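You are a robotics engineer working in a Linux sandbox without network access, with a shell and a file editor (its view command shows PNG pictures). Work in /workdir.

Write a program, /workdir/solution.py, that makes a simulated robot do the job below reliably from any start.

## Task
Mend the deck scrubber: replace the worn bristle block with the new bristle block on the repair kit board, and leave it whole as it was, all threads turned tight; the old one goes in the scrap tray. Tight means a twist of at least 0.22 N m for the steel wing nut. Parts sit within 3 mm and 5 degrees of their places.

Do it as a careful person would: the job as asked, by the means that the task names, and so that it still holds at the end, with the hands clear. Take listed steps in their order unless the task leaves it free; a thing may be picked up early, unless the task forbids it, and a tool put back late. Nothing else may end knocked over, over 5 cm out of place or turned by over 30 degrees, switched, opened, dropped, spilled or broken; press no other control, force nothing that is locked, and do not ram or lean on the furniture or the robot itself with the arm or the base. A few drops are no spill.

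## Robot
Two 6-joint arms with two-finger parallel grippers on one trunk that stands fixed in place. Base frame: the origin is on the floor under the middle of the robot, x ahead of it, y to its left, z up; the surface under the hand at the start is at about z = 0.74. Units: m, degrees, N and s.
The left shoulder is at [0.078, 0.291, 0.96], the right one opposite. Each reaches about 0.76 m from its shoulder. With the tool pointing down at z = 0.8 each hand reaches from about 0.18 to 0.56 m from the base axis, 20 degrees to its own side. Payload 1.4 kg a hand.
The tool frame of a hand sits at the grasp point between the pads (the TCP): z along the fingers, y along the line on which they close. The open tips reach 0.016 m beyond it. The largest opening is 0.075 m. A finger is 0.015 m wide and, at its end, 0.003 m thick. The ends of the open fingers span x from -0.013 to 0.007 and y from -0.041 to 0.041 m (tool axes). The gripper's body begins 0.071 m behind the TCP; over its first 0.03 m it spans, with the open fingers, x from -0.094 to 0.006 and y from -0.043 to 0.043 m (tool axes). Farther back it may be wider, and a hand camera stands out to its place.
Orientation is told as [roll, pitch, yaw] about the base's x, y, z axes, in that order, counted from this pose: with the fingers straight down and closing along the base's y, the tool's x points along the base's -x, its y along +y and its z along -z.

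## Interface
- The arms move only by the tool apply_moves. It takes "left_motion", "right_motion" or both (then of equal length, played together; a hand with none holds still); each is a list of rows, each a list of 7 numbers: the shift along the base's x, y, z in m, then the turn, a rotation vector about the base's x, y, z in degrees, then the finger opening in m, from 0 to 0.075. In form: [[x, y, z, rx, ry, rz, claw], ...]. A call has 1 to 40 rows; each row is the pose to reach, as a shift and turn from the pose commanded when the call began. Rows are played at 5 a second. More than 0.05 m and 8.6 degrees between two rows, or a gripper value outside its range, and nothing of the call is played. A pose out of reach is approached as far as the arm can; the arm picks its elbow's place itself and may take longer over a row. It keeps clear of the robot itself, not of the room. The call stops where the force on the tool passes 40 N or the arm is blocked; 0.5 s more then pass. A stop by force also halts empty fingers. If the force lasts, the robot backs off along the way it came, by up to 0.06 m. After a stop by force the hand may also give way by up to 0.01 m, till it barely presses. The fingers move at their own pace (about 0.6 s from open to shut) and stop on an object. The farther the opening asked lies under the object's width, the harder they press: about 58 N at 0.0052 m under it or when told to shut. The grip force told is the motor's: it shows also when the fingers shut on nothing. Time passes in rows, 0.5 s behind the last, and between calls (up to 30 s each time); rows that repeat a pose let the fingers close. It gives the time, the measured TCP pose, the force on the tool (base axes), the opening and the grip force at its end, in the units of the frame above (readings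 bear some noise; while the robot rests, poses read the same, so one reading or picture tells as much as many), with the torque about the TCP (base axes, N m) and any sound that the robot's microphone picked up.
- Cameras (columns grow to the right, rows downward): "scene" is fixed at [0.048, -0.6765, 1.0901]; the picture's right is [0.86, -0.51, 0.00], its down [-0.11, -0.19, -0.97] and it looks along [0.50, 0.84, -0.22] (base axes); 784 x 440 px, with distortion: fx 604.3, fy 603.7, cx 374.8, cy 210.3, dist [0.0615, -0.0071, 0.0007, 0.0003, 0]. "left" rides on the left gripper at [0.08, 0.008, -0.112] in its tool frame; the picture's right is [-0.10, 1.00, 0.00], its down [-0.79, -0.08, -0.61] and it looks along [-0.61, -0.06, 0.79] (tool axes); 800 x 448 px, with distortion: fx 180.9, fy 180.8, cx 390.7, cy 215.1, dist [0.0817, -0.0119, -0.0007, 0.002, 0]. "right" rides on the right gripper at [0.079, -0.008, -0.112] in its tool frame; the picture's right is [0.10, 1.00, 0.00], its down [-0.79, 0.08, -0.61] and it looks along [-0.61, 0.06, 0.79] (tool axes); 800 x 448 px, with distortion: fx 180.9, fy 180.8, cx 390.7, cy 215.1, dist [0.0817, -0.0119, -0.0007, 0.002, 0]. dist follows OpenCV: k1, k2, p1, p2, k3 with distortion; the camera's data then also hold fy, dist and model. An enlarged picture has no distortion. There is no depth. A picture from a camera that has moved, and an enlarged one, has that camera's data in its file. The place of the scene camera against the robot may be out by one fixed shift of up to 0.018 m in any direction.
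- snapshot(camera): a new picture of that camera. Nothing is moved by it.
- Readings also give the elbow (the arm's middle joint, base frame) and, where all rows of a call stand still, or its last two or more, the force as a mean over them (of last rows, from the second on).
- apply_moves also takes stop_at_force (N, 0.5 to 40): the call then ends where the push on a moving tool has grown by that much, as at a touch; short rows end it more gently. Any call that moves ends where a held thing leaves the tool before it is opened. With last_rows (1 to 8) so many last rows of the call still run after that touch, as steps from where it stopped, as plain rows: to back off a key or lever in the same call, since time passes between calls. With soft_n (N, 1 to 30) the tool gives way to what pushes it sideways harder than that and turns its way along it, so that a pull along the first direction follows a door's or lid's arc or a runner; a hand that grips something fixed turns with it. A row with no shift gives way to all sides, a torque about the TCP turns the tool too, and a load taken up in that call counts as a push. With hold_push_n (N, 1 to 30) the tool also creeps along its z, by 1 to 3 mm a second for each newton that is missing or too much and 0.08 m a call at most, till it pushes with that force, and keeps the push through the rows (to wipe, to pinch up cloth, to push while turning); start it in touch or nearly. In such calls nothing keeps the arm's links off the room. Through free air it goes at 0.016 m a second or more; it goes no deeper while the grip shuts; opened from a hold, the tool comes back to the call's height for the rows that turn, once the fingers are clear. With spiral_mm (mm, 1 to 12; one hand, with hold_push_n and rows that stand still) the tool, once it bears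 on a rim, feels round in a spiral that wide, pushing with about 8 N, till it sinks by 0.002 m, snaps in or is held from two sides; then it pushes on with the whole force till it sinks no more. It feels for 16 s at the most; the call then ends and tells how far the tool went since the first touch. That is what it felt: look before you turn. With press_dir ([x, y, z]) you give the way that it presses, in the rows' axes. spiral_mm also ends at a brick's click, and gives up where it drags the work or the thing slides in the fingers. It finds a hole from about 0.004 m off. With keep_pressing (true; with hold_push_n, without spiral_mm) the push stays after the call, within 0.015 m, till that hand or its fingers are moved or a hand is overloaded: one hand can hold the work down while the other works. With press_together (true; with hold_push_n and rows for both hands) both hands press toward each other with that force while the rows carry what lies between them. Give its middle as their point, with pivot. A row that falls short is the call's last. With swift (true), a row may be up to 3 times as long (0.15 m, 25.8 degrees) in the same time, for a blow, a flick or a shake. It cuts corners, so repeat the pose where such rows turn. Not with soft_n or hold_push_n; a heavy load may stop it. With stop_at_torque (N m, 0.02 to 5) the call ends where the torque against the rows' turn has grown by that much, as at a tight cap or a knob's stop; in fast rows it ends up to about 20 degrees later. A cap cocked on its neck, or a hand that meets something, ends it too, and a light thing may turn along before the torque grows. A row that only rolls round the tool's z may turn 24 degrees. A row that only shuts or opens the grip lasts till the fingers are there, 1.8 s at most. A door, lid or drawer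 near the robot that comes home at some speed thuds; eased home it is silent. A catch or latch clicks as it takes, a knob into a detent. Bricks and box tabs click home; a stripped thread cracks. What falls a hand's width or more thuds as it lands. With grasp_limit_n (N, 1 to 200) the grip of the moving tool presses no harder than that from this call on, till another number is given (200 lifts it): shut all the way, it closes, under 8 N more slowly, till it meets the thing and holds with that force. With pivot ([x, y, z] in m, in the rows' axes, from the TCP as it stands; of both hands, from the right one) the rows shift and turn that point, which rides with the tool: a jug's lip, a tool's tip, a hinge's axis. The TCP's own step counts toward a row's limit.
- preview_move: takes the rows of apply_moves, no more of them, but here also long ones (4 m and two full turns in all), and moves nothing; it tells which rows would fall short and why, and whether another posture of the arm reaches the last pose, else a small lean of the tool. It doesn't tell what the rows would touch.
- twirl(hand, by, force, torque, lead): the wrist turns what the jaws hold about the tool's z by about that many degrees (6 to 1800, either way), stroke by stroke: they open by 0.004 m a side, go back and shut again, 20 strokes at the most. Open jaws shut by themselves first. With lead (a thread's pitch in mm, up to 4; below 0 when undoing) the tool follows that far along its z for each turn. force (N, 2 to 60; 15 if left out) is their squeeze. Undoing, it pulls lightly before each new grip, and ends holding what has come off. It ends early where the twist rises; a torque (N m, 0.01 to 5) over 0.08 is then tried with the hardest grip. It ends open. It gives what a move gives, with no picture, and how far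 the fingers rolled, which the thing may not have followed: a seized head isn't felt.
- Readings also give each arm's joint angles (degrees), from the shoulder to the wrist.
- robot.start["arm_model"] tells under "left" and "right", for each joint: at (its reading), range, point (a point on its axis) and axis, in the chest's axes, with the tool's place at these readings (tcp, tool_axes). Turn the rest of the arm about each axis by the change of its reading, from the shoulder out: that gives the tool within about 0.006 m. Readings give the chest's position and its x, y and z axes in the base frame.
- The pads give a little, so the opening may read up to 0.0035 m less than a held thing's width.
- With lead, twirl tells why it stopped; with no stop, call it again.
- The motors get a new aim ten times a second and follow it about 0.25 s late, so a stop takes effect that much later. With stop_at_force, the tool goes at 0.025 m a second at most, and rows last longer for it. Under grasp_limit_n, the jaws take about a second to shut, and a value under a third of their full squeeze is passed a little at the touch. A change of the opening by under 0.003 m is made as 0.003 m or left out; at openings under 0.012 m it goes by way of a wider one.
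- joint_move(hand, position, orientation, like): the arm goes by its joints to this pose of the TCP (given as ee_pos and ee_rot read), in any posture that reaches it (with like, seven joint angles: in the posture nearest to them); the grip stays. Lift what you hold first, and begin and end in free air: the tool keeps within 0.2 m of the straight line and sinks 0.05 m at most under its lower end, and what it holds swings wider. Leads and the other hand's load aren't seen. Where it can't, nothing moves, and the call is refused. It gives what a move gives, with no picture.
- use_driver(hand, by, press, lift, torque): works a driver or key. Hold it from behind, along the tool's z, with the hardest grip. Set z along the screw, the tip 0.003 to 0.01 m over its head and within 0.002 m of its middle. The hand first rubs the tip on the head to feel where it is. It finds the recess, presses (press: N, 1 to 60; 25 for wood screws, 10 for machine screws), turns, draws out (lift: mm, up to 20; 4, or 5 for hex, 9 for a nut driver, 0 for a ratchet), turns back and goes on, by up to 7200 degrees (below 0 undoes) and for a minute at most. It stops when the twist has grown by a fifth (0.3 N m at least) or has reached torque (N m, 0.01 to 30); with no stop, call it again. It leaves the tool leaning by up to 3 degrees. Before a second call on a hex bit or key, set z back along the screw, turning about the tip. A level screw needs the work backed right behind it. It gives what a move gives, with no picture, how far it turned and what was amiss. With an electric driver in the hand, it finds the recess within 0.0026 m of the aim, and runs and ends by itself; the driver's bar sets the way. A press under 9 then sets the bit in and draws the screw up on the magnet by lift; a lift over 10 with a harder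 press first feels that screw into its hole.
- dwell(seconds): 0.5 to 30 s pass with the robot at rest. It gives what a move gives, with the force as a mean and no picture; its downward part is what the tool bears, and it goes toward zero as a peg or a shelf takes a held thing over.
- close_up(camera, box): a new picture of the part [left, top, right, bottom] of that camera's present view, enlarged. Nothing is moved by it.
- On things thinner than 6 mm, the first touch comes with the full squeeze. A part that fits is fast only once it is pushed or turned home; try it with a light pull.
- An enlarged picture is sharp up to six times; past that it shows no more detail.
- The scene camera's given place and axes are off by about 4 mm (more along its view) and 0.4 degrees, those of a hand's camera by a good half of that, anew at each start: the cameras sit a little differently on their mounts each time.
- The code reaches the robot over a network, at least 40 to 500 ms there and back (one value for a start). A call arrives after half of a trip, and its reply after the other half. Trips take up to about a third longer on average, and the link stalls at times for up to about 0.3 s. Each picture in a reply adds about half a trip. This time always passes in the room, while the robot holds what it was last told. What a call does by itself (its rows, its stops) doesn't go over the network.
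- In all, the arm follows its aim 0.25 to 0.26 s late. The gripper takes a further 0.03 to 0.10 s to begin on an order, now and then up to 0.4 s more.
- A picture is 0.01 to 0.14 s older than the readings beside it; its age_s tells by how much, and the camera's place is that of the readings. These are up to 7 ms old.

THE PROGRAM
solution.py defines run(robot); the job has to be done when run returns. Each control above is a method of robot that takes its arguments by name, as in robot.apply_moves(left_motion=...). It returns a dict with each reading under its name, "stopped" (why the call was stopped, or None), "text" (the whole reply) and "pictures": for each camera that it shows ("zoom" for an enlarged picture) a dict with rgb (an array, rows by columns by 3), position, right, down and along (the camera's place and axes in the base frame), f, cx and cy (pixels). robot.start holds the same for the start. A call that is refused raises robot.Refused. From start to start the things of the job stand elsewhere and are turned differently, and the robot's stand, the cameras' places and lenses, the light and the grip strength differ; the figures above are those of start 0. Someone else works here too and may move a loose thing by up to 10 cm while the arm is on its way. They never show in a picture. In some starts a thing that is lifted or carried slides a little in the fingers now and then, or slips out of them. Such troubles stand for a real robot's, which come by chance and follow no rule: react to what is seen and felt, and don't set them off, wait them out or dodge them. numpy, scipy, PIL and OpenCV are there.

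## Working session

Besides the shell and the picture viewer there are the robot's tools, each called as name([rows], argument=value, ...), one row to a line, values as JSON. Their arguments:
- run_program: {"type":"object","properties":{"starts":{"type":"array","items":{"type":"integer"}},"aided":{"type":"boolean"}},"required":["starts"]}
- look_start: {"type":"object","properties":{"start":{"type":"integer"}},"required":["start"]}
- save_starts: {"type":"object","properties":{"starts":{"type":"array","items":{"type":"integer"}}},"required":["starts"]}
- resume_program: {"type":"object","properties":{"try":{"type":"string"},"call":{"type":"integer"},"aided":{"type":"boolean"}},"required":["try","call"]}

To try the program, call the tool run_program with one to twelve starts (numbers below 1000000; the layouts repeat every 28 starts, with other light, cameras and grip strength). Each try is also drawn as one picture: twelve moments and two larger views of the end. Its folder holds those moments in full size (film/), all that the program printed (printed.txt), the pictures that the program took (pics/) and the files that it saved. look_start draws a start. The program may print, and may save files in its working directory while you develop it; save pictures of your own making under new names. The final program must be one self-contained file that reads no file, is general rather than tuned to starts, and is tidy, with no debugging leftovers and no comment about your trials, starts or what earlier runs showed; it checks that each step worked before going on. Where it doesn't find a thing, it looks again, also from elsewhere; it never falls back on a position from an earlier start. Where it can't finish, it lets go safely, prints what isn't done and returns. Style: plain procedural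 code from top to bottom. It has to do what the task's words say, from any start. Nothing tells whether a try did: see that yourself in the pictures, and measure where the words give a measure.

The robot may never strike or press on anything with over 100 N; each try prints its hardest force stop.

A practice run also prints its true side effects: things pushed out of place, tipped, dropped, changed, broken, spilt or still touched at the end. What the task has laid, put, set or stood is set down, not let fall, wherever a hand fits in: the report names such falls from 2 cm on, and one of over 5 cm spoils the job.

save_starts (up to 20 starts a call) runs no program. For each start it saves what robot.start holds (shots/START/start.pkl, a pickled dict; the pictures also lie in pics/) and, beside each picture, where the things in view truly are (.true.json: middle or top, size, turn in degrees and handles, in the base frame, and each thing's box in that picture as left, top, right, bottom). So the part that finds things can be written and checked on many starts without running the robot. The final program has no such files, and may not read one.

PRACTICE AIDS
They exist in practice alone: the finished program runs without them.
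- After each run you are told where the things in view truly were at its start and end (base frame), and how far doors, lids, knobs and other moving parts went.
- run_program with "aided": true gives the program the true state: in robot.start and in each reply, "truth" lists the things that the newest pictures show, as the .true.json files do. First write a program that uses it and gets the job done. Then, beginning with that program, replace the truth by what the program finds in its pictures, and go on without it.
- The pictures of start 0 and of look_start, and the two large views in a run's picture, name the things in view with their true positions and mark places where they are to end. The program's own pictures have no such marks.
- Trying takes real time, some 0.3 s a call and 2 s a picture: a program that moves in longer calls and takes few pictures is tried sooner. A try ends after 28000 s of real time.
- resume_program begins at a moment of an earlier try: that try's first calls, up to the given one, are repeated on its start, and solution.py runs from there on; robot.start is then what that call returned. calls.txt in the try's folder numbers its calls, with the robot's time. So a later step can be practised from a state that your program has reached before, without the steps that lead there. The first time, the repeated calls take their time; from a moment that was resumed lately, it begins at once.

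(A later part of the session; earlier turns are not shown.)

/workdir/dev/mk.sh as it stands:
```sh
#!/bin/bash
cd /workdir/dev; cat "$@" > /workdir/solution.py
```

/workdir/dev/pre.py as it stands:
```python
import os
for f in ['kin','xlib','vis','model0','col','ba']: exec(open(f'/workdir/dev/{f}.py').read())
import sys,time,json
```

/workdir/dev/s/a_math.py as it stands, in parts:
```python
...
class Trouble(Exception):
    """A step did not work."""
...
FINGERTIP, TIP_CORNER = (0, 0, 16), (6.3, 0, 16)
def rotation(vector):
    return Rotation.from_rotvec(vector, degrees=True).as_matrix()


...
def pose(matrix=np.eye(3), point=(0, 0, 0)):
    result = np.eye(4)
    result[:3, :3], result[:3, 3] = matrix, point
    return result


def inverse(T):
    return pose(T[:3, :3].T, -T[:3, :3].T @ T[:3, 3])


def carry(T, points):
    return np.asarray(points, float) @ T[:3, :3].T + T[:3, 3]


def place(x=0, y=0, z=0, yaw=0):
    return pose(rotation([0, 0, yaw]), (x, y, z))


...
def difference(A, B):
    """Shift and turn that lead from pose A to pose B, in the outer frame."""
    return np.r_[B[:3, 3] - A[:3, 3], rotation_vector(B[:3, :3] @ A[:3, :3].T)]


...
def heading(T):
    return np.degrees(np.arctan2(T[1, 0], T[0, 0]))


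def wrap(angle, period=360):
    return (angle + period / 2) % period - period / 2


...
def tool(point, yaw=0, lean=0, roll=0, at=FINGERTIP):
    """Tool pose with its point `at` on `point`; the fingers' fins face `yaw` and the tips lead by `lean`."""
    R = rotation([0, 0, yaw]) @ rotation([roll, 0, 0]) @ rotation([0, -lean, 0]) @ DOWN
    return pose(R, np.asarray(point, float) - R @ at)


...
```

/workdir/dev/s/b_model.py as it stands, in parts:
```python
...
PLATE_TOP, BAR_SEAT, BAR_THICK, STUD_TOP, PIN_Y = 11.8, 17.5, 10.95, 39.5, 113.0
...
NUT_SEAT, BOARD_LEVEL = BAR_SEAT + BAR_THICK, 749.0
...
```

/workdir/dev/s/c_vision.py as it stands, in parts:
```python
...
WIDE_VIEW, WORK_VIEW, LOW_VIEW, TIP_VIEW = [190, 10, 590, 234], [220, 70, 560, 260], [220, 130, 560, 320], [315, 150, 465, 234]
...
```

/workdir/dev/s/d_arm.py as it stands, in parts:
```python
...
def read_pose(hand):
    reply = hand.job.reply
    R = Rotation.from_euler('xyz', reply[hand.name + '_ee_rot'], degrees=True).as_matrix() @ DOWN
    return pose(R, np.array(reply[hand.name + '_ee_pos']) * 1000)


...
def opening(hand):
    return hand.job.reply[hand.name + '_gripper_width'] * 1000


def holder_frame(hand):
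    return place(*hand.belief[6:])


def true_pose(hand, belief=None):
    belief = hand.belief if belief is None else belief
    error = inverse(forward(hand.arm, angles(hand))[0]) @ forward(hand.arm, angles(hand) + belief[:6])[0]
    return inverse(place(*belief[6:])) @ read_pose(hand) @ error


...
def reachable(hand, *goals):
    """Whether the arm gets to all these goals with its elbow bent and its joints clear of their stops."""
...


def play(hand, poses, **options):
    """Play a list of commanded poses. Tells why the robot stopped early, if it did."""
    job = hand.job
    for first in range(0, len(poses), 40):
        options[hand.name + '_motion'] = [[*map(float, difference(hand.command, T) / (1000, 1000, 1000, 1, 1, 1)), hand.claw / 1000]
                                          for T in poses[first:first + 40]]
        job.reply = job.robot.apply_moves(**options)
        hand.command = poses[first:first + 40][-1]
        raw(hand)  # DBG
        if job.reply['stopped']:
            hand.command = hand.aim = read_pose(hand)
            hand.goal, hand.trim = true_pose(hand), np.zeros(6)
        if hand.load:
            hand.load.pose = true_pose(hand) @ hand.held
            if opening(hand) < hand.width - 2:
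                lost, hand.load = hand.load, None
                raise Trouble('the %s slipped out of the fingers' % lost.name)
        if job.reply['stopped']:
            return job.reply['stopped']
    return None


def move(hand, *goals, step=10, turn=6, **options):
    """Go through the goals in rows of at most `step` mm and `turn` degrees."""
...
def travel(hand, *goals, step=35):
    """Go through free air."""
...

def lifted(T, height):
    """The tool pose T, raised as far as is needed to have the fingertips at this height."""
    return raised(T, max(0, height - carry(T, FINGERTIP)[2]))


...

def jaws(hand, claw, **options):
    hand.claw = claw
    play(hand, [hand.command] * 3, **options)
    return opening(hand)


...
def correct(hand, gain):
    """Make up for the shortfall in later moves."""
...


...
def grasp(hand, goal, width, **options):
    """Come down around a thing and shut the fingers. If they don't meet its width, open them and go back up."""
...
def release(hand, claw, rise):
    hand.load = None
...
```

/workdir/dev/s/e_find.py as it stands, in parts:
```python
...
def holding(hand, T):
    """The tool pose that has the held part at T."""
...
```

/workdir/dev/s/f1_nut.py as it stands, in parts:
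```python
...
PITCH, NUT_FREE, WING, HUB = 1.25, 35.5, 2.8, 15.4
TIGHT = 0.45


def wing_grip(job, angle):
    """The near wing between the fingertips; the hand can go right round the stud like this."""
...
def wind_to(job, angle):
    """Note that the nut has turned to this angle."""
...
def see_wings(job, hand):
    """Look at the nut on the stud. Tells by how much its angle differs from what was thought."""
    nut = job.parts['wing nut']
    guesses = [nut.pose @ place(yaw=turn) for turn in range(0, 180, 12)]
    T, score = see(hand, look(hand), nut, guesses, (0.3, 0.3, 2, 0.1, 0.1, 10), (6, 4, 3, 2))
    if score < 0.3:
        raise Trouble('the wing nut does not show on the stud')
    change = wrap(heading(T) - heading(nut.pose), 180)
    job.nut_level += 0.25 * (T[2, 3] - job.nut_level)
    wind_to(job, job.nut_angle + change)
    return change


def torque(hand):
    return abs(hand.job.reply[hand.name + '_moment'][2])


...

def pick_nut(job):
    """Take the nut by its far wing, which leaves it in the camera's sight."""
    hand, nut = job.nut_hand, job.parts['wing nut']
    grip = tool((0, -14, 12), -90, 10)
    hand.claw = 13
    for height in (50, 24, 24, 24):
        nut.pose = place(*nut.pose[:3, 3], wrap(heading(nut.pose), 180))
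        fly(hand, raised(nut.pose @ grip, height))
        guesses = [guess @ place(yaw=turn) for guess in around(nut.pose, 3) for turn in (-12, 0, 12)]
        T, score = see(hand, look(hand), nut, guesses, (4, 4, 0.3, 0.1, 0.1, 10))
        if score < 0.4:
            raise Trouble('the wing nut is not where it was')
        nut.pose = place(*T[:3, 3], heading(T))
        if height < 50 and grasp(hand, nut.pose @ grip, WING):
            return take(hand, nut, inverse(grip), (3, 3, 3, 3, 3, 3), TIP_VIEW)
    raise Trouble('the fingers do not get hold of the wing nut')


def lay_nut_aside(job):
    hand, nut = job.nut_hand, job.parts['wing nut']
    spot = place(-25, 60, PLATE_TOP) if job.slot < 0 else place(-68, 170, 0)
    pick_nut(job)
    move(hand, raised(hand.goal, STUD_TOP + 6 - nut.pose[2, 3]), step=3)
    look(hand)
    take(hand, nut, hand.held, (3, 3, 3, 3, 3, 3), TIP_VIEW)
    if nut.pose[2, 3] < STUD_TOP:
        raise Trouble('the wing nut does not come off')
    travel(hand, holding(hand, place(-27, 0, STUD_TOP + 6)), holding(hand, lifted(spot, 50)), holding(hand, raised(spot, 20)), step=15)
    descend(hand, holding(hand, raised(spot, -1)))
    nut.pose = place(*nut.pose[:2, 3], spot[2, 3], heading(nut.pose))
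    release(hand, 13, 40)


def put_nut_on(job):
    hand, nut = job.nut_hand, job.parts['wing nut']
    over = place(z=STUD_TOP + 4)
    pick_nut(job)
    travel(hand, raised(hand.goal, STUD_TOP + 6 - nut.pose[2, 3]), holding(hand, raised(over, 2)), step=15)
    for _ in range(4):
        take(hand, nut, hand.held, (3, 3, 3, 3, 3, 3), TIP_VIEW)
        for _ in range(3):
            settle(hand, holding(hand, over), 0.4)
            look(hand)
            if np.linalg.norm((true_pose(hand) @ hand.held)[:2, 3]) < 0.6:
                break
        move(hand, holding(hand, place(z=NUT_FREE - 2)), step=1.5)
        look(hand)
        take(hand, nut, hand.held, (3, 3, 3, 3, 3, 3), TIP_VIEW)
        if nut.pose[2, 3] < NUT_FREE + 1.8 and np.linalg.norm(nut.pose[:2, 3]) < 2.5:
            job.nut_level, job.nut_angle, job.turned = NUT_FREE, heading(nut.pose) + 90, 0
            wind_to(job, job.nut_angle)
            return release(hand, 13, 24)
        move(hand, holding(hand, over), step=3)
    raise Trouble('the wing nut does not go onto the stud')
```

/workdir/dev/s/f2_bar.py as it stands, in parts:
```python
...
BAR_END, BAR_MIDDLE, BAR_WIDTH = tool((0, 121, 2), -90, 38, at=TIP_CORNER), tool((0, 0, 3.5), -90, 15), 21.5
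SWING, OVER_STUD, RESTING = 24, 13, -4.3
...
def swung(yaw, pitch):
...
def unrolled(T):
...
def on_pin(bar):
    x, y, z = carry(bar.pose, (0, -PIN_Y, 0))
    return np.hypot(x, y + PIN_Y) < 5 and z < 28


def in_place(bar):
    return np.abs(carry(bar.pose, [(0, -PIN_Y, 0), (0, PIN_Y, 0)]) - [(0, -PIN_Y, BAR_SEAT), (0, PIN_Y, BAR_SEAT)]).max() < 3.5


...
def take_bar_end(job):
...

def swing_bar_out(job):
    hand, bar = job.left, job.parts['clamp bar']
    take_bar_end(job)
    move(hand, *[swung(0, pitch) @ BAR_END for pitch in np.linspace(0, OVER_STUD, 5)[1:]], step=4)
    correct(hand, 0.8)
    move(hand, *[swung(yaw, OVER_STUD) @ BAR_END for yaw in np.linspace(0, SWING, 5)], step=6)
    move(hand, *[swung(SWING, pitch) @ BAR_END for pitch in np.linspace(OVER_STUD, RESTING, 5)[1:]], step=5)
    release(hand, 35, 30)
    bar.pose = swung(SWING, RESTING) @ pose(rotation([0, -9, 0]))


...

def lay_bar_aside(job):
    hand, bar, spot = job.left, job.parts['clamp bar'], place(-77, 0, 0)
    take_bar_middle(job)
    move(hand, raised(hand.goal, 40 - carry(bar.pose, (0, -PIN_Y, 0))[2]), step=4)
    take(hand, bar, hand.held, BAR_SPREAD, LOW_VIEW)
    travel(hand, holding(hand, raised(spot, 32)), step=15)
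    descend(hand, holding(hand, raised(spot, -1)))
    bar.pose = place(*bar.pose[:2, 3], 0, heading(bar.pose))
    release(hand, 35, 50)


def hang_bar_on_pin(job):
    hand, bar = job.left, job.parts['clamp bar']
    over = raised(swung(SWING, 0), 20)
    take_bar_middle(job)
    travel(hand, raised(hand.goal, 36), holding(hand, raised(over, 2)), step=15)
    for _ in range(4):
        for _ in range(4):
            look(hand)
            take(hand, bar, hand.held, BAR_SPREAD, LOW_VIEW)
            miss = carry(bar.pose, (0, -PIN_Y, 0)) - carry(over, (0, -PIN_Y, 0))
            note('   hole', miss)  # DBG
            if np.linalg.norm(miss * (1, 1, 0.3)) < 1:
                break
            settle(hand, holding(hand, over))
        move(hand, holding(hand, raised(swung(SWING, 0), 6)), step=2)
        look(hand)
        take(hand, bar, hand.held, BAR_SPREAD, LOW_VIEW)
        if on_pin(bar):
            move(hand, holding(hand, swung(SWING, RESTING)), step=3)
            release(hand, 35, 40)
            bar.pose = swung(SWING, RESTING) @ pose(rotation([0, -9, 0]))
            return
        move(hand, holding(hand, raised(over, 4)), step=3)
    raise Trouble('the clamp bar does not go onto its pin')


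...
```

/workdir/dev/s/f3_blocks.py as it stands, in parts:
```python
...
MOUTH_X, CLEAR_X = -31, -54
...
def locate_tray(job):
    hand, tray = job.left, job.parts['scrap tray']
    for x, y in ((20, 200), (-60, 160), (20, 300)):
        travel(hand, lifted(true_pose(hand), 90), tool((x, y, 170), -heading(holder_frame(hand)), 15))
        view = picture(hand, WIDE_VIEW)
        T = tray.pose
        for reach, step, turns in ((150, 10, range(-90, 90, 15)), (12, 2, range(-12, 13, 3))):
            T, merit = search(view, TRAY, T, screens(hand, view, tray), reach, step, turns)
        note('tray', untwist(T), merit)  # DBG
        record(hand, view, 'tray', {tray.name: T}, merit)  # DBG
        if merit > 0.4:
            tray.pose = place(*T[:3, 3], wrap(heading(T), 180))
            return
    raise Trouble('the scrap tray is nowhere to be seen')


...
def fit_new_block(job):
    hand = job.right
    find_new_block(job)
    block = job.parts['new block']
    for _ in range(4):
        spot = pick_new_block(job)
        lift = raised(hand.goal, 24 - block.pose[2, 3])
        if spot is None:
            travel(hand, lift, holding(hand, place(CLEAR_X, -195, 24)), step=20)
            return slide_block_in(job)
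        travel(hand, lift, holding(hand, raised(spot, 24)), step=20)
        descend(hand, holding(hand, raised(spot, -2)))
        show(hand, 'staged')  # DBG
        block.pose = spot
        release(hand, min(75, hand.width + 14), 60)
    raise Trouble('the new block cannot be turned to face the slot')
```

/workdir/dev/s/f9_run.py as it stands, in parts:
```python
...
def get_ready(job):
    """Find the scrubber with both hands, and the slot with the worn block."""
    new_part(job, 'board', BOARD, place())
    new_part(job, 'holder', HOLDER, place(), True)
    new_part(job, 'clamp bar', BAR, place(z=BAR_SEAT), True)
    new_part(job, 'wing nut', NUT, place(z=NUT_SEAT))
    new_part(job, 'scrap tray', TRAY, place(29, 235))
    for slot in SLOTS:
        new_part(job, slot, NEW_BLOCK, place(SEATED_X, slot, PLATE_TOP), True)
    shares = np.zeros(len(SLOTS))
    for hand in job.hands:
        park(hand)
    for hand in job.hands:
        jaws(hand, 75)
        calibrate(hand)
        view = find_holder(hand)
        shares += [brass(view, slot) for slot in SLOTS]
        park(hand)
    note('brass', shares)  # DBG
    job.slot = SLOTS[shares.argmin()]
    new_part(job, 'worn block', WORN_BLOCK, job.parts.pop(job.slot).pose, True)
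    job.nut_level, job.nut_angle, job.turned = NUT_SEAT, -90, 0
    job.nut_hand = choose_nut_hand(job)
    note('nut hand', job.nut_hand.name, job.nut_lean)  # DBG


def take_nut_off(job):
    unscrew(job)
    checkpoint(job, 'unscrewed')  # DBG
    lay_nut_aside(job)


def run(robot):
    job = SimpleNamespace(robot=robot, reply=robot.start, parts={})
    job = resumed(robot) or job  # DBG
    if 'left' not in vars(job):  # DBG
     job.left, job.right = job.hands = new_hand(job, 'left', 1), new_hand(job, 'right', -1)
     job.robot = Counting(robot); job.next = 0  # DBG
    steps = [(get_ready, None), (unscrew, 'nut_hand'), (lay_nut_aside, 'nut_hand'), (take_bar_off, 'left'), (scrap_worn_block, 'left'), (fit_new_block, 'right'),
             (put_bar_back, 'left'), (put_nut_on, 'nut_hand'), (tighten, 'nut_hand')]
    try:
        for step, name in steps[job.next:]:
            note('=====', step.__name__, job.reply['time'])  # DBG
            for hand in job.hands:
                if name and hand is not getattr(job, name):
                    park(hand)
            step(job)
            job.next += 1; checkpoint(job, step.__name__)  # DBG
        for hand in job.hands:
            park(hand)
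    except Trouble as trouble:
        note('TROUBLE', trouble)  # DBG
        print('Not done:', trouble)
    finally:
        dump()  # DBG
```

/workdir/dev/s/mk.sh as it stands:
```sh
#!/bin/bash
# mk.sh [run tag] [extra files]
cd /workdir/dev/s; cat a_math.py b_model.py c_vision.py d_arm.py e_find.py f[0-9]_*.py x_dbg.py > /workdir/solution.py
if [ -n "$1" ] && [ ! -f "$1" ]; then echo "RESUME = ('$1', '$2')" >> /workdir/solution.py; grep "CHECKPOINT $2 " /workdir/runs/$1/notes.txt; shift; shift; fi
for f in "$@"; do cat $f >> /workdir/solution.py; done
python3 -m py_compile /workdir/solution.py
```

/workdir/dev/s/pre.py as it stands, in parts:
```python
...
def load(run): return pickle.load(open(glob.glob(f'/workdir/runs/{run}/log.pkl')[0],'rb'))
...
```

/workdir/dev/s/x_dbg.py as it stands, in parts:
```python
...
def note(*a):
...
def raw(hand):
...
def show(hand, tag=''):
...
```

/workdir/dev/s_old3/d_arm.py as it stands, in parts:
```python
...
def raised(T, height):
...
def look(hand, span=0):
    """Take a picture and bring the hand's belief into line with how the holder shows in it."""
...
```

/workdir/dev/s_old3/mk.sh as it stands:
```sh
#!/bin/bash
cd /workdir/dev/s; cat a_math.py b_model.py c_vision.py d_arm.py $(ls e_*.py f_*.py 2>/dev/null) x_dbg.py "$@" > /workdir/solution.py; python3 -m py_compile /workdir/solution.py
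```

```bash
cd /workdir/runs/033_start0; grep -v '^      #\|^look\|descend' notes.txt | cut -c1-900
```

```text
restored 1274.8 1274.8
see wing nut [ -0.11   0.46  29.58  -0.     0.01 116.26] 0.57
grasp True 26.26
sweep 27:26.6/-0.06/2.6 28:27.3/-0.18/2.6 29:27.7/-0.24/2.6 30:28.5/-0.29/2.9 31:29.0/-0.37/2.9 32:29.8/-0.43/2.9 33:30.5/-0.44/2.9 34:31.1/-0.51/2.9 35:32.2/-0.51/3.2 36:33.0/-0.56/3.2
see wing nut [ -0.07   0.15  29.96  -0.     0.   118.64] 0.56
now 28.64
see wing nut [ -0.11   0.3   29.97  -0.     0.01 118.63] 0.54
grasp True 28.63
sweep 28:28.2/0.04/2.6 27:27.7/0.14/2.6 26:27.3/0.25/2.6 25:26.9/0.29/2.9 24:26.2/0.43/2.9 23:25.6/0.48/2.9 22:25.0/0.49/2.9 21:24.2/0.58/2.9
see wing nut [ -0.21   0.33  29.98  -0.01   0.01 117.79] 0.59
now 27.79
see wing nut [ -0.28   0.64  29.45  -0.01   0.01 117.59] 0.55
grasp True 27.59
sweep 26:26.7/0.09/15.4 24:25.1/0.27/15.4 22:23.2/0.29/15.4 20:21.7/0.39/15.7 18:19.4/0.32/15.7 16:17.4/0.38/15.7 14:15.6/0.38/15.7 12:13.3/0.29/15.7 10:11.5/0.21/15.7 8:9.2/0.18/15.7 6:7.1/0.21/15.7 4:5.4/0.23/15.7 2:3.7/0.23/15.7 -0:2.3/0.73/15.7 -2:0.7/0.74/15.7 -4:-0.8/0.73/15.7 -6:-2.6/0.75/15.7 -8:-5.0/0.89/16.0
see wing nut [ -0.03  -0.06  29.17  -0.     0.01 -68.6 ] 0.66
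now 21.4
see wing nut [ -0.15   0.45  29.27  -0.     0.01 110.49] 0.6
grasp True 20.49
sweep 18:19.7/0.10/15.4 16:18.1/0.22/15.4 14:16.6/0.35/15.4 12:14.7/0.35/15.7 10:13.0/0.41/15.7 8:10.8/0.31/15.7 6:8.4/0.32/15.7 4:6.4/0.22/15.7 2:4.2/0.30/15.7 0:2.0/0.32/15.7 -2:0.2/0.25/15.7 -4:-1.9/0.25/15.7 -6:-2.9/0.55/15.7 -8:-3.9/0.80/15.7 -10:-5.3/0.89/16.0 -12:-7.7/1.00/16.0 -14:-9.5/1.05/16.0 -16:-11.3/1.13/16.0
see wing nut [ -0.17  -0.46  29.3    0.01   0.01 -74.77] 0.62
now 15.23
see wing nut [ -0.1    0.47  29.21  -0.01   0.01 104.71] 0.54
grasp True 14.71
sweep 13:14.2/0.15/15.4 11:12.6/0.30/15.4 9:10.9/0.31/15.4 7:9.3/0.36/15.7 5:7.2/0.33/15.7 3:5.5/0.43/15.7 1:3.1/0.29/15.7 -1:1.2/0.28/15.7 -3:-1.1/0.33/15.7 -5:-3.1/0.33/15.7 -7:-5.2/0.24/15.7 -9:-7.5/0.27/15.7 -11:-9.3/0.43/15.7 -13:-10.2/0.67/15.7 -15:-11.3/0.89/16.0 -17:-12.8/1.04/16.0 -19:-14.2/1.05/16.0 -21:-16.2/1.14/16.3 -23:-18.0/1.14/16.3 -25:-19.9/1.10/16.6 -27:-21.8/1.33/16.6 -29:-23.4/1.21/16.6 -31:-25.5/1.28/16.6 -33:-27.0/1.30/16.6 -35:-28.7/1.48/16.6 -37:-30.4/1.43/16.6 -39:-31.9/1.45/16.6 -41:-33.8/1.42/16.6 -43:-35.6/1.55/16.6
see wing nut [ -0.18  -0.31  29.23   0.01   0.   -95.57] 0.65
now -5.57
see wing nut [-0.   -0.04 29.16  0.    0.   83.21] 0.59
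grasp True -6.79
sweep -9:-7.4/0.05/15.4 -11:-8.9/0.23/15.4 -13:-10.6/0.35/15.4 -15:-12.2/0.40/15.7 -17:-14.1/0.38/15.7 -19:-15.7/0.31/15.7 -21:-18.4/0.38/15.7 -23:-20.7/0.25/15.7 -25:-22.9/0.27/15.7 -27:-25.1/0.22/15.7 -29:-27.0/0.17/15.7 -31:-28.9/0.39/15.7 -33:-29.9/0.60/15.7 -35:-31.2/0.89/15.7 -37:-32.6/1.12/16.0 -39:-33.9/1.20/16.3 -41:-35.7/1.22/16.6 -43:-37.3/1.38/17.0 -45:-38.5/1.37/17.3 -47:-39.5/1.55/17.6 -49:-41.1/1.75/17.9 -51:-43.0/1.59/17.9 -53:-44.5/1.60/17.9 -55:-46.5/1.67/17.9 -57:-48.1/1.74/17.9 -59:-50.0/1.76/17.9 -61:-51.6/1.76/18.2 -63:-53.4/1.83/18.2 -65:-55.1/1.84/18.2 -67:-57.0/1.85/18.6 -69:-58.4/1.94/18.9 -71:-60.2/2.13/18.9
EVENT 940 1453.6 None stopped in row 3 (left hand): the held thing left the tool; the commanded pose is now the measured one
see wing nut [  -0.13   -0.01   29.42    0.01   -0.   -115.82] 0.56
now -25.82
see wing nut [-0.08 -0.13 29.2   0.    0.   63.68] 0.54
grasp True -26.32
sweep -28:-26.7/0.23/15.4 -30:-28.3/0.21/15.4 -32:-29.8/0.32/15.4 -34:-31.8/0.40/15.7 -36:-33.8/0.40/15.7 -38:-35.7/0.42/15.7 -40:-37.7/0.31/15.7 -42:-40.0/0.24/15.7 -44:-42.3/0.16/15.7 -46:-44.5/0.22/15.7 -48:-46.7/0.30/15.7 -50:-48.2/0.40/15.7 -52:-49.2/0.71/15.7 -54:-50.4/1.08/16.0 -56:-51.7/1.15/16.3 -58:-53.2/1.08/16.6 -60:-54.9/1.17/17.3 -62:-57.0/1.24/17.6 -64:-58.6/1.45/17.9 -66:-59.2/1.52/18.2 -68:-60.0/1.73/18.6 -70:-60.7/1.94/19.5 -72:-61.8/1.97/19.8 -74:-62.9/2.10/20.5 -76:-64.1/2.48/20.8 -78:-65.8/2.27/20.8 -80:-66.7/2.62/21.1
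EVENT 975 1492.7 None stopped in row 3 (left hand): the held thing left the tool; the commanded pose is now the measured one
see wing nut [ 0.06  0.04 29.25 -0.   -0.   63.28] 0.6
now -26.72
```

```bash
cd /workdir/dev/s; python3 - <<'E'
exec(open('pre.py').read())
R=pickle.load(open('/workdir/runs/032_start0/raw.pkl','rb'))
for e in R:
    if 430<=e['call']<=435: print(e['call'], e['hand'], e['cmd'][:3,3], e['r']['right_ee_pos'], e['r']['right_ee_rot'], e['r']['right_joint angles']); print(e['r']['text'][-500:] if e['call']==433 else '')
E
```

```text
430 right [517.75  23.34 790.33] [0.5169, 0.0231, 0.7899] [-0.1, -21.4, -2.1] [36.6, 71.7, 0.0, 34.6, 56.7, 103.2, 36.7]

431 right [516.08  22.95 849.91] [0.5144, 0.0221, 0.8494] [0.0, -21.6, -2.0] [36.6, 73.0, 0.0, 18.4, 71.4, 103.3, 36.6]

433 right [ 283.61 -322.94  981.2 ] [0.5148, 0.022, 0.8499] [0.0, -21.7, -2.1] [36.6, 73.0, 0.0, 18.3, 71.4, 103.3, 36.6]
t_moment: [0.07, 0.0, 0.03]
right_gripper_width: 0.0406
right_finger_force: 0.1
right_joint angles: [36.6, 73.0, 0.0, 18.3, 71.4, 103.3, 36.6]
right_elbow: [0.2789, -0.137, 1.0369]
right hand out of reach, approached as far as the arm can: row 1 (row 1: the arm can't take that pose from this posture; short by 0.025 m and 1.0 degrees)
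right joints allow a turn about the tool's z of: [80.0, 0.0]
chest position: [0.0001, -0.0001, 0.96]
chest axes: [[1.0, 0.0, 0.0], [0.0, 1.0, 0.0], [0.0, 0.0, 1.0]]
434 right [ 283.61 -322.94  981.2 ] [0.2868, -0.3247, 0.9799] [-1.7, -8.6, -2.2] [-4.8, -8.0, 0.0, 111.2, 68.1, 91.3, -2.6]

435 left [397.84  53.29 838.87] [0.2868, -0.3249, 0.9798] [-1.7, -8.6, -2.2] [-4.8, -8.0, 0.0, 111.2, 68.1, 91.3, -2.6]
```

```bash
cd /workdir/dev/s; mkdir -p ../s_old4; cp *.py ../s_old4/; python3 - <<'E'
s=open('f1_nut.py').read()
a=s.index("def torque(hand):"); b=s.index("def pick_nut(job):")
new='''def hand_angle(T):
    return wrap(heading(T) + 180)


def resistance(hand, sense):
    return -sense * hand.job.reply[hand.name + '_moment'][2]


def grip_nut(job, sense, strong):
    """Grip the nut for a stroke: by a wing, or if a strong grip is wanted and there is room for it, by the hub."""
    hand = job.nut_hand

    def choice():
        job.nut_angle = wrap(job.nut_angle + 8 + 10 * sense, 180) - 8 - 10 * sense
        return hub_grip if strong and -63 < sense * job.nut_angle < 20 else wing_grip

    for _ in range(6):
        grip = choice()
        hand.claw = 22 if grip is hub_grip else 13
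        travel(hand, raised(grip(job, min(job.nut_angle, 83)), 24))
        change = see_wings(job, hand)
        if abs(change) < 10 and choice() is grip and grasp(hand, grip(job, min(job.nut_angle, 83)), HUB if grip is hub_grip else WING):
            job.pinch = opening(hand)
            return grip
    raise Trouble('the fingers do not get hold of the wing nut')


def wind(job, grip, end, limit):
    """Turn the hand about the stud to `end`. Tells whether the nut withstood the torque `limit`, or pried the fingers apart."""
    hand = job.nut_hand
    sense = np.sign(end - hand_angle(hand.goal))
    trail = []  # DBG
    while sense * (end - hand_angle(hand.goal)) > 1:
        angle = hand_angle(hand.goal)
        if abs(resistance(hand, sense)) < 0.3 * limit and abs(end - angle) > 20:
            rows = np.linspace(angle, end, int(abs(end - angle) / (6 if grip is wing_grip else 3)) + 2)[1:]
            move(hand, *[grip(job, row) for row in rows], stop_at_torque=0.33 * limit)
        else:
            move(hand, grip(job, angle + np.clip(end - angle, -2.5, 2.5)))
        trail.append('%.0f:%.0f/%.2f/%.1f%s' % (hand_angle(hand.goal), hand_angle(true_pose(hand)), resistance(hand, sense), opening(hand), job.reply.get('sound') or ''))  # DBG
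        pried = grip is wing_grip and opening(hand) > job.pinch + 1.1
        if resistance(hand, sense) > (0.25 if pried else limit):
            note('stroke STALL', grip.__name__, 'from', job.nut_angle, 'turned', job.turned, 'level', job.nut_level, 't', job.reply['time'], ' '.join(trail))  # DBG
            return True
    note('stroke', grip.__name__, 'from', job.nut_angle, 'turned', job.turned, 'level', job.nut_level, 't', job.reply['time'], ' '.join(trail))  # DBG
    return False


def holds_fast(job):
    """A tight nut withstands the way back too, unlike one that has caught on a block. It is then turned tight again."""
    hand = job.nut_hand
    angle, reached = hand_angle(hand.goal), resistance(hand, -1)
    return wind(job, wing_grip, angle + 20, max(0.7 * reached, 0.35)) and wind(job, wing_grip, angle - 10, WING_TORQUE)


def stroke(job, sense):
    """Grip the nut, turn it on and let go. Tells whether it is tight.

    Near their seat the wings may catch on the corners of the blocks, and then need the stronger grip."""
    hand = job.nut_hand
    grip = grip_nut(job, sense, job.caught)
    if grip is wing_grip:
        job.caught = wind(job, grip, 90 * sense - 8, WING_TORQUE)
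    else:
        job.caught = False
        wind(job, grip, job.nut_angle + sense * min(65, 65 - sense * job.nut_angle), HUB_TORQUE)
    tight = sense < 0 and job.caught and holds_fast(job)
    reached = hand_angle(true_pose(hand))
    wind_to(job, reached if grip is wing_grip else reached - sense * min(20, abs(reached - job.nut_angle)))
    hand.goal = grip(job, reached)
    release(hand, 22 if grip is hub_grip else 13, 24)
    return tight


def unscrew(job):
    """Turn the nut until its thread has run out and its wings stand along the bar."""
    fly(job.nut_hand, raised(wing_grip(job, -90), 50))
    see_wings(job, job.nut_hand)
    for _ in range(45):
        if job.turned > THREAD + 70 and abs(wrap(job.nut_angle - 85, 180)) < 12:
            return
        stroke(job, 1)
    raise Trouble('the wing nut does not come loose')


def tighten(job):
    fly(job.nut_hand, raised(wing_grip(job, 80), 50))
    see_wings(job, job.nut_hand)
    for _ in range(45):
        if stroke(job, -1):
            note('TIGHT angle', job.nut_angle, 'turned', job.turned, 'level', job.nut_level)  # DBG
            return
    raise Trouble('the wing nut does not get tight')


'''
s=s[:a]+new+s[b:]
s=s.replace("TIGHT = 0.45\n","THREAD, WING_TORQUE, HUB_TORQUE = 2200, 0.75, 1.3\n")
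s=s.replace("nut.pose[2, 3] < NUT_FREE + 1.8","nut.pose[2, 3] < STUD_TOP - 0.9")
s=s.replace("job.nut_level, job.nut_angle, job.turned = NUT_FREE, heading(nut.pose) + 90, 0","job.nut_level, job.nut_angle, job.turned, job.caught = NUT_FREE, heading(nut.pose) + 90, 0, False")
s=s.replace("job.nut_level += 0.25 * (T[2, 3] - job.nut_level)","job.nut_level += 0.25 * (T[2, 3] - 0.8 - job.nut_level)")
open('f1_nut.py','w').write(s)

s=open('f9_run.py').read()
s=s.replace("job.nut_level, job.nut_angle, job.turned = NUT_SEAT, -90, 0","job.nut_level, job.nut_angle, job.turned, job.caught = NUT_SEAT, -90, 0, False")
a=s.index("def take_nut_off"); b=s.index("def run(")
s=s[:a]+s[b:]
open('f9_run.py','w').write(s)

s=open('d_arm.py').read()
s=s.replace("""        if job.reply['stopped']:
            hand.command = hand.aim = read_pose(hand)""","""        stopped = job.reply['stopped'] or 'out of reach' in job.reply['text']
        if stopped:
            hand.command = hand.aim = read_pose(hand)""")
s=s.replace("""        if job.reply['stopped']:
            return job.reply['stopped']
    return None
""","""        if stopped:
            return True
    return False
""")
s=s.replace("Tells why the robot stopped early, if it did.","Tells whether the robot stopped early.")
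a=s.index("def lifted("); b=s.index("def jaws(")
s=s[:a]+'''def lifted(hand, T, height):
    """The tool pose T with the fingertips at this height at least, and nearer to the shoulder if the reach asks for it."""
    T = raised(T, max(0, height - carry(T, FINGERTIP)[2]))
    back = (carry(inverse(holder_frame(hand)), hand.arm.points[0]) - T[:3, 3])[:2]
    return next((near for near in (place(*back * share) @ T for share in np.arange(0, 0.2, 0.015)) if reachable(hand, near)), T)


def fly(hand, goal):
    """Go to a goal by a way that leads over everything on the board."""
    if np.linalg.norm(difference(true_pose(hand), goal) / (20, 20, np.inf, 15, 15, 15)) > 1:
        travel(hand, lifted(hand, true_pose(hand), 90), lifted(hand, goal, 90), goal)
    else:
        travel(hand, goal)


def park(hand):
    """Take a hand up and back to its own side."""
    goal = inverse(holder_frame(hand)) @ tool((300, 330 * hand.side, 960), 0, 10)
    if np.linalg.norm(difference(true_pose(hand), goal)) > 30:
        travel(hand, lifted(hand, true_pose(hand), 110), goal)


'''+s[b:]
open('d_arm.py','w').write(s)
s=open('f1_nut.py').read()
s=s.replace("holding(hand, lifted(spot, 50))","holding(hand, raised(spot, 34 - spot[2, 3]))")
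open('f1_nut.py','w').write(s)
s=open('f3_blocks.py').read()
s=s.replace("lifted(true_pose(hand), 90)","lifted(hand, true_pose(hand), 90)")
s=s.replace("""            travel(hand, lift, holding(hand, place(CLEAR_X, -195, 24)), step=20)
""","""            travel(hand, lift, holding(hand, place(CLEAR_X, -195, 24)), holding(hand, place(CLEAR_X, -150, 27)), step=20)
            look(hand, WIDE_VIEW)
""")
open('f3_blocks.py','w').write(s)

s=open('f2_bar.py').read()
s=s.replace(".max() < 3.5",".max() < 6")
s=s.replace("return np.hypot(x, y + PIN_Y) < 5 and z < 28","return np.hypot(x, y + PIN_Y) < 5 and z < 29.5")
s=s.replace("raised(swung(SWING, 0), 6)), step=2)","raised(swung(SWING, 0), 3)), step=2)")
s=s.replace("if np.linalg.norm(miss * (1, 1, 0.3)) < 1:","if np.linalg.norm(miss * (1, 1, 0.25)) < 1.3:")
a=s.index("def swing_bar_out"); b=s.index("def lay_bar_aside")
s=s[:a]+'''def guide_bar(job, first, last, step):
    """Lead the held end of the bar about the right pin, from one (yaw, pitch) to another."""
    hand = job.left
    slide = np.linalg.norm(carry(true_pose(hand), TIP_CORNER) - (0, -PIN_Y, BAR_SEAT)) - carry(BAR_END, TIP_CORNER)[1] - PIN_Y
    move(hand, *[swung(*both) @ place(y=slide) @ BAR_END for both in np.linspace(first, last, 5)[1:]], step=step)
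    show(hand, 'guide %s %.1f' % (last, slide))  # DBG


def hold_bar_at(job, both):
    look(job.left)
    for _ in range(2):
        guide_bar(job, both, both, 4)
        correct(job.left, 0.45)


def swing_bar_out(job):
    take_bar_end(job)
    guide_bar(job, (0, 0), (0, OVER_STUD), 4)
    hold_bar_at(job, (0, OVER_STUD))
    guide_bar(job, (0, OVER_STUD), (SWING, OVER_STUD), 6)
    guide_bar(job, (SWING, OVER_STUD), (SWING, RESTING), 5)
    release(job.left, 35, 30)
    job.parts['clamp bar'].pose = swung(SWING, RESTING) @ pose(rotation([0, -9, 0]))


def swing_bar_in(job):
    hand, bar = job.left, job.parts['clamp bar']
    take_bar_end(job)
    swing = heading(unrolled(bar.pose))
    guide_bar(job, (swing, RESTING), (swing, OVER_STUD), 5)
    hold_bar_at(job, (swing, OVER_STUD))
    guide_bar(job, (swing, OVER_STUD), (0, OVER_STUD), 6)
    for _ in range(3):
        for above, below in ((OVER_STUD, 6), (6, -0.5)):
            hold_bar_at(job, (0, above))
            guide_bar(job, (0, above), (0, below), 3)
        if bar.pose[2, 3] < BAR_SEAT + 6:
            bar.pose = swung(0, 0)
            return release(hand, 33, 50)
        guide_bar(job, (0, 0), (0, OVER_STUD), 4)
    raise Trouble('the clamp bar does not go down over the stud')


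'''+s[b:]
open('f2_bar.py','w').write(s)
E
sed -i 's/move(hand, \*\[swung(\*both) @ place(y=slide) @ BAR_END for both in np.linspace(first, last, 5)\[1:\]\], step=step)/move(hand, *[swung(*both) @ place(y=slide) @ BAR_END for both in np.linspace(first, last, 2 if first == last else 5)[1:]], step=step)/' f2_bar.py
grep -n "lifted(" *.py | grep -v "def "; ./mk.sh
```

```text
d_arm.py:124:        travel(hand, lifted(hand, true_pose(hand), 90), lifted(hand, goal, 90), goal)
d_arm.py:133:        travel(hand, lifted(hand, true_pose(hand), 110), goal)
f3_blocks.py:24:        travel(hand, lifted(hand, true_pose(hand), 90), tool((x, y, 170), -heading(holder_frame(hand)), 15))
f3_blocks.py:90:        travel(hand, lifted(hand, true_pose(hand), 90), tool((x, y, 175), -heading(holder_frame(hand)) / 2, 25))
```

```bash
cd /workdir/dev/s; python3 - <<'E'
s=open('f1_nut.py').read()
s=s.replace("""    sense = np.sign(end - hand_angle(hand.goal))
""","""    sense, wary = np.sign(end - hand_angle(hand.goal)), 0
""")
s=s.replace("""        if abs(resistance(hand, sense)) < 0.3 * limit and abs(end - angle) > 20:""","""        if wary <= 0 and abs(resistance(hand, sense)) < 0.3 * limit and abs(end - angle) > 20:""")
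s=s.replace("""            move(hand, *[grip(job, row) for row in rows], stop_at_torque=0.33 * limit)
        else:
            move(hand, grip(job, angle + np.clip(end - angle, -2.5, 2.5)))
""","""            wary = 3 * move(hand, *[grip(job, row) for row in rows], stop_at_torque=0.33 * limit)
        elif move(hand, grip(job, angle + np.clip(end - angle, -2.5, 2.5))):
            return True
        else:
            wary -= 1
""")
open('f1_nut.py','w').write(s)
E
./mk.sh
```

```text
(no output)
```

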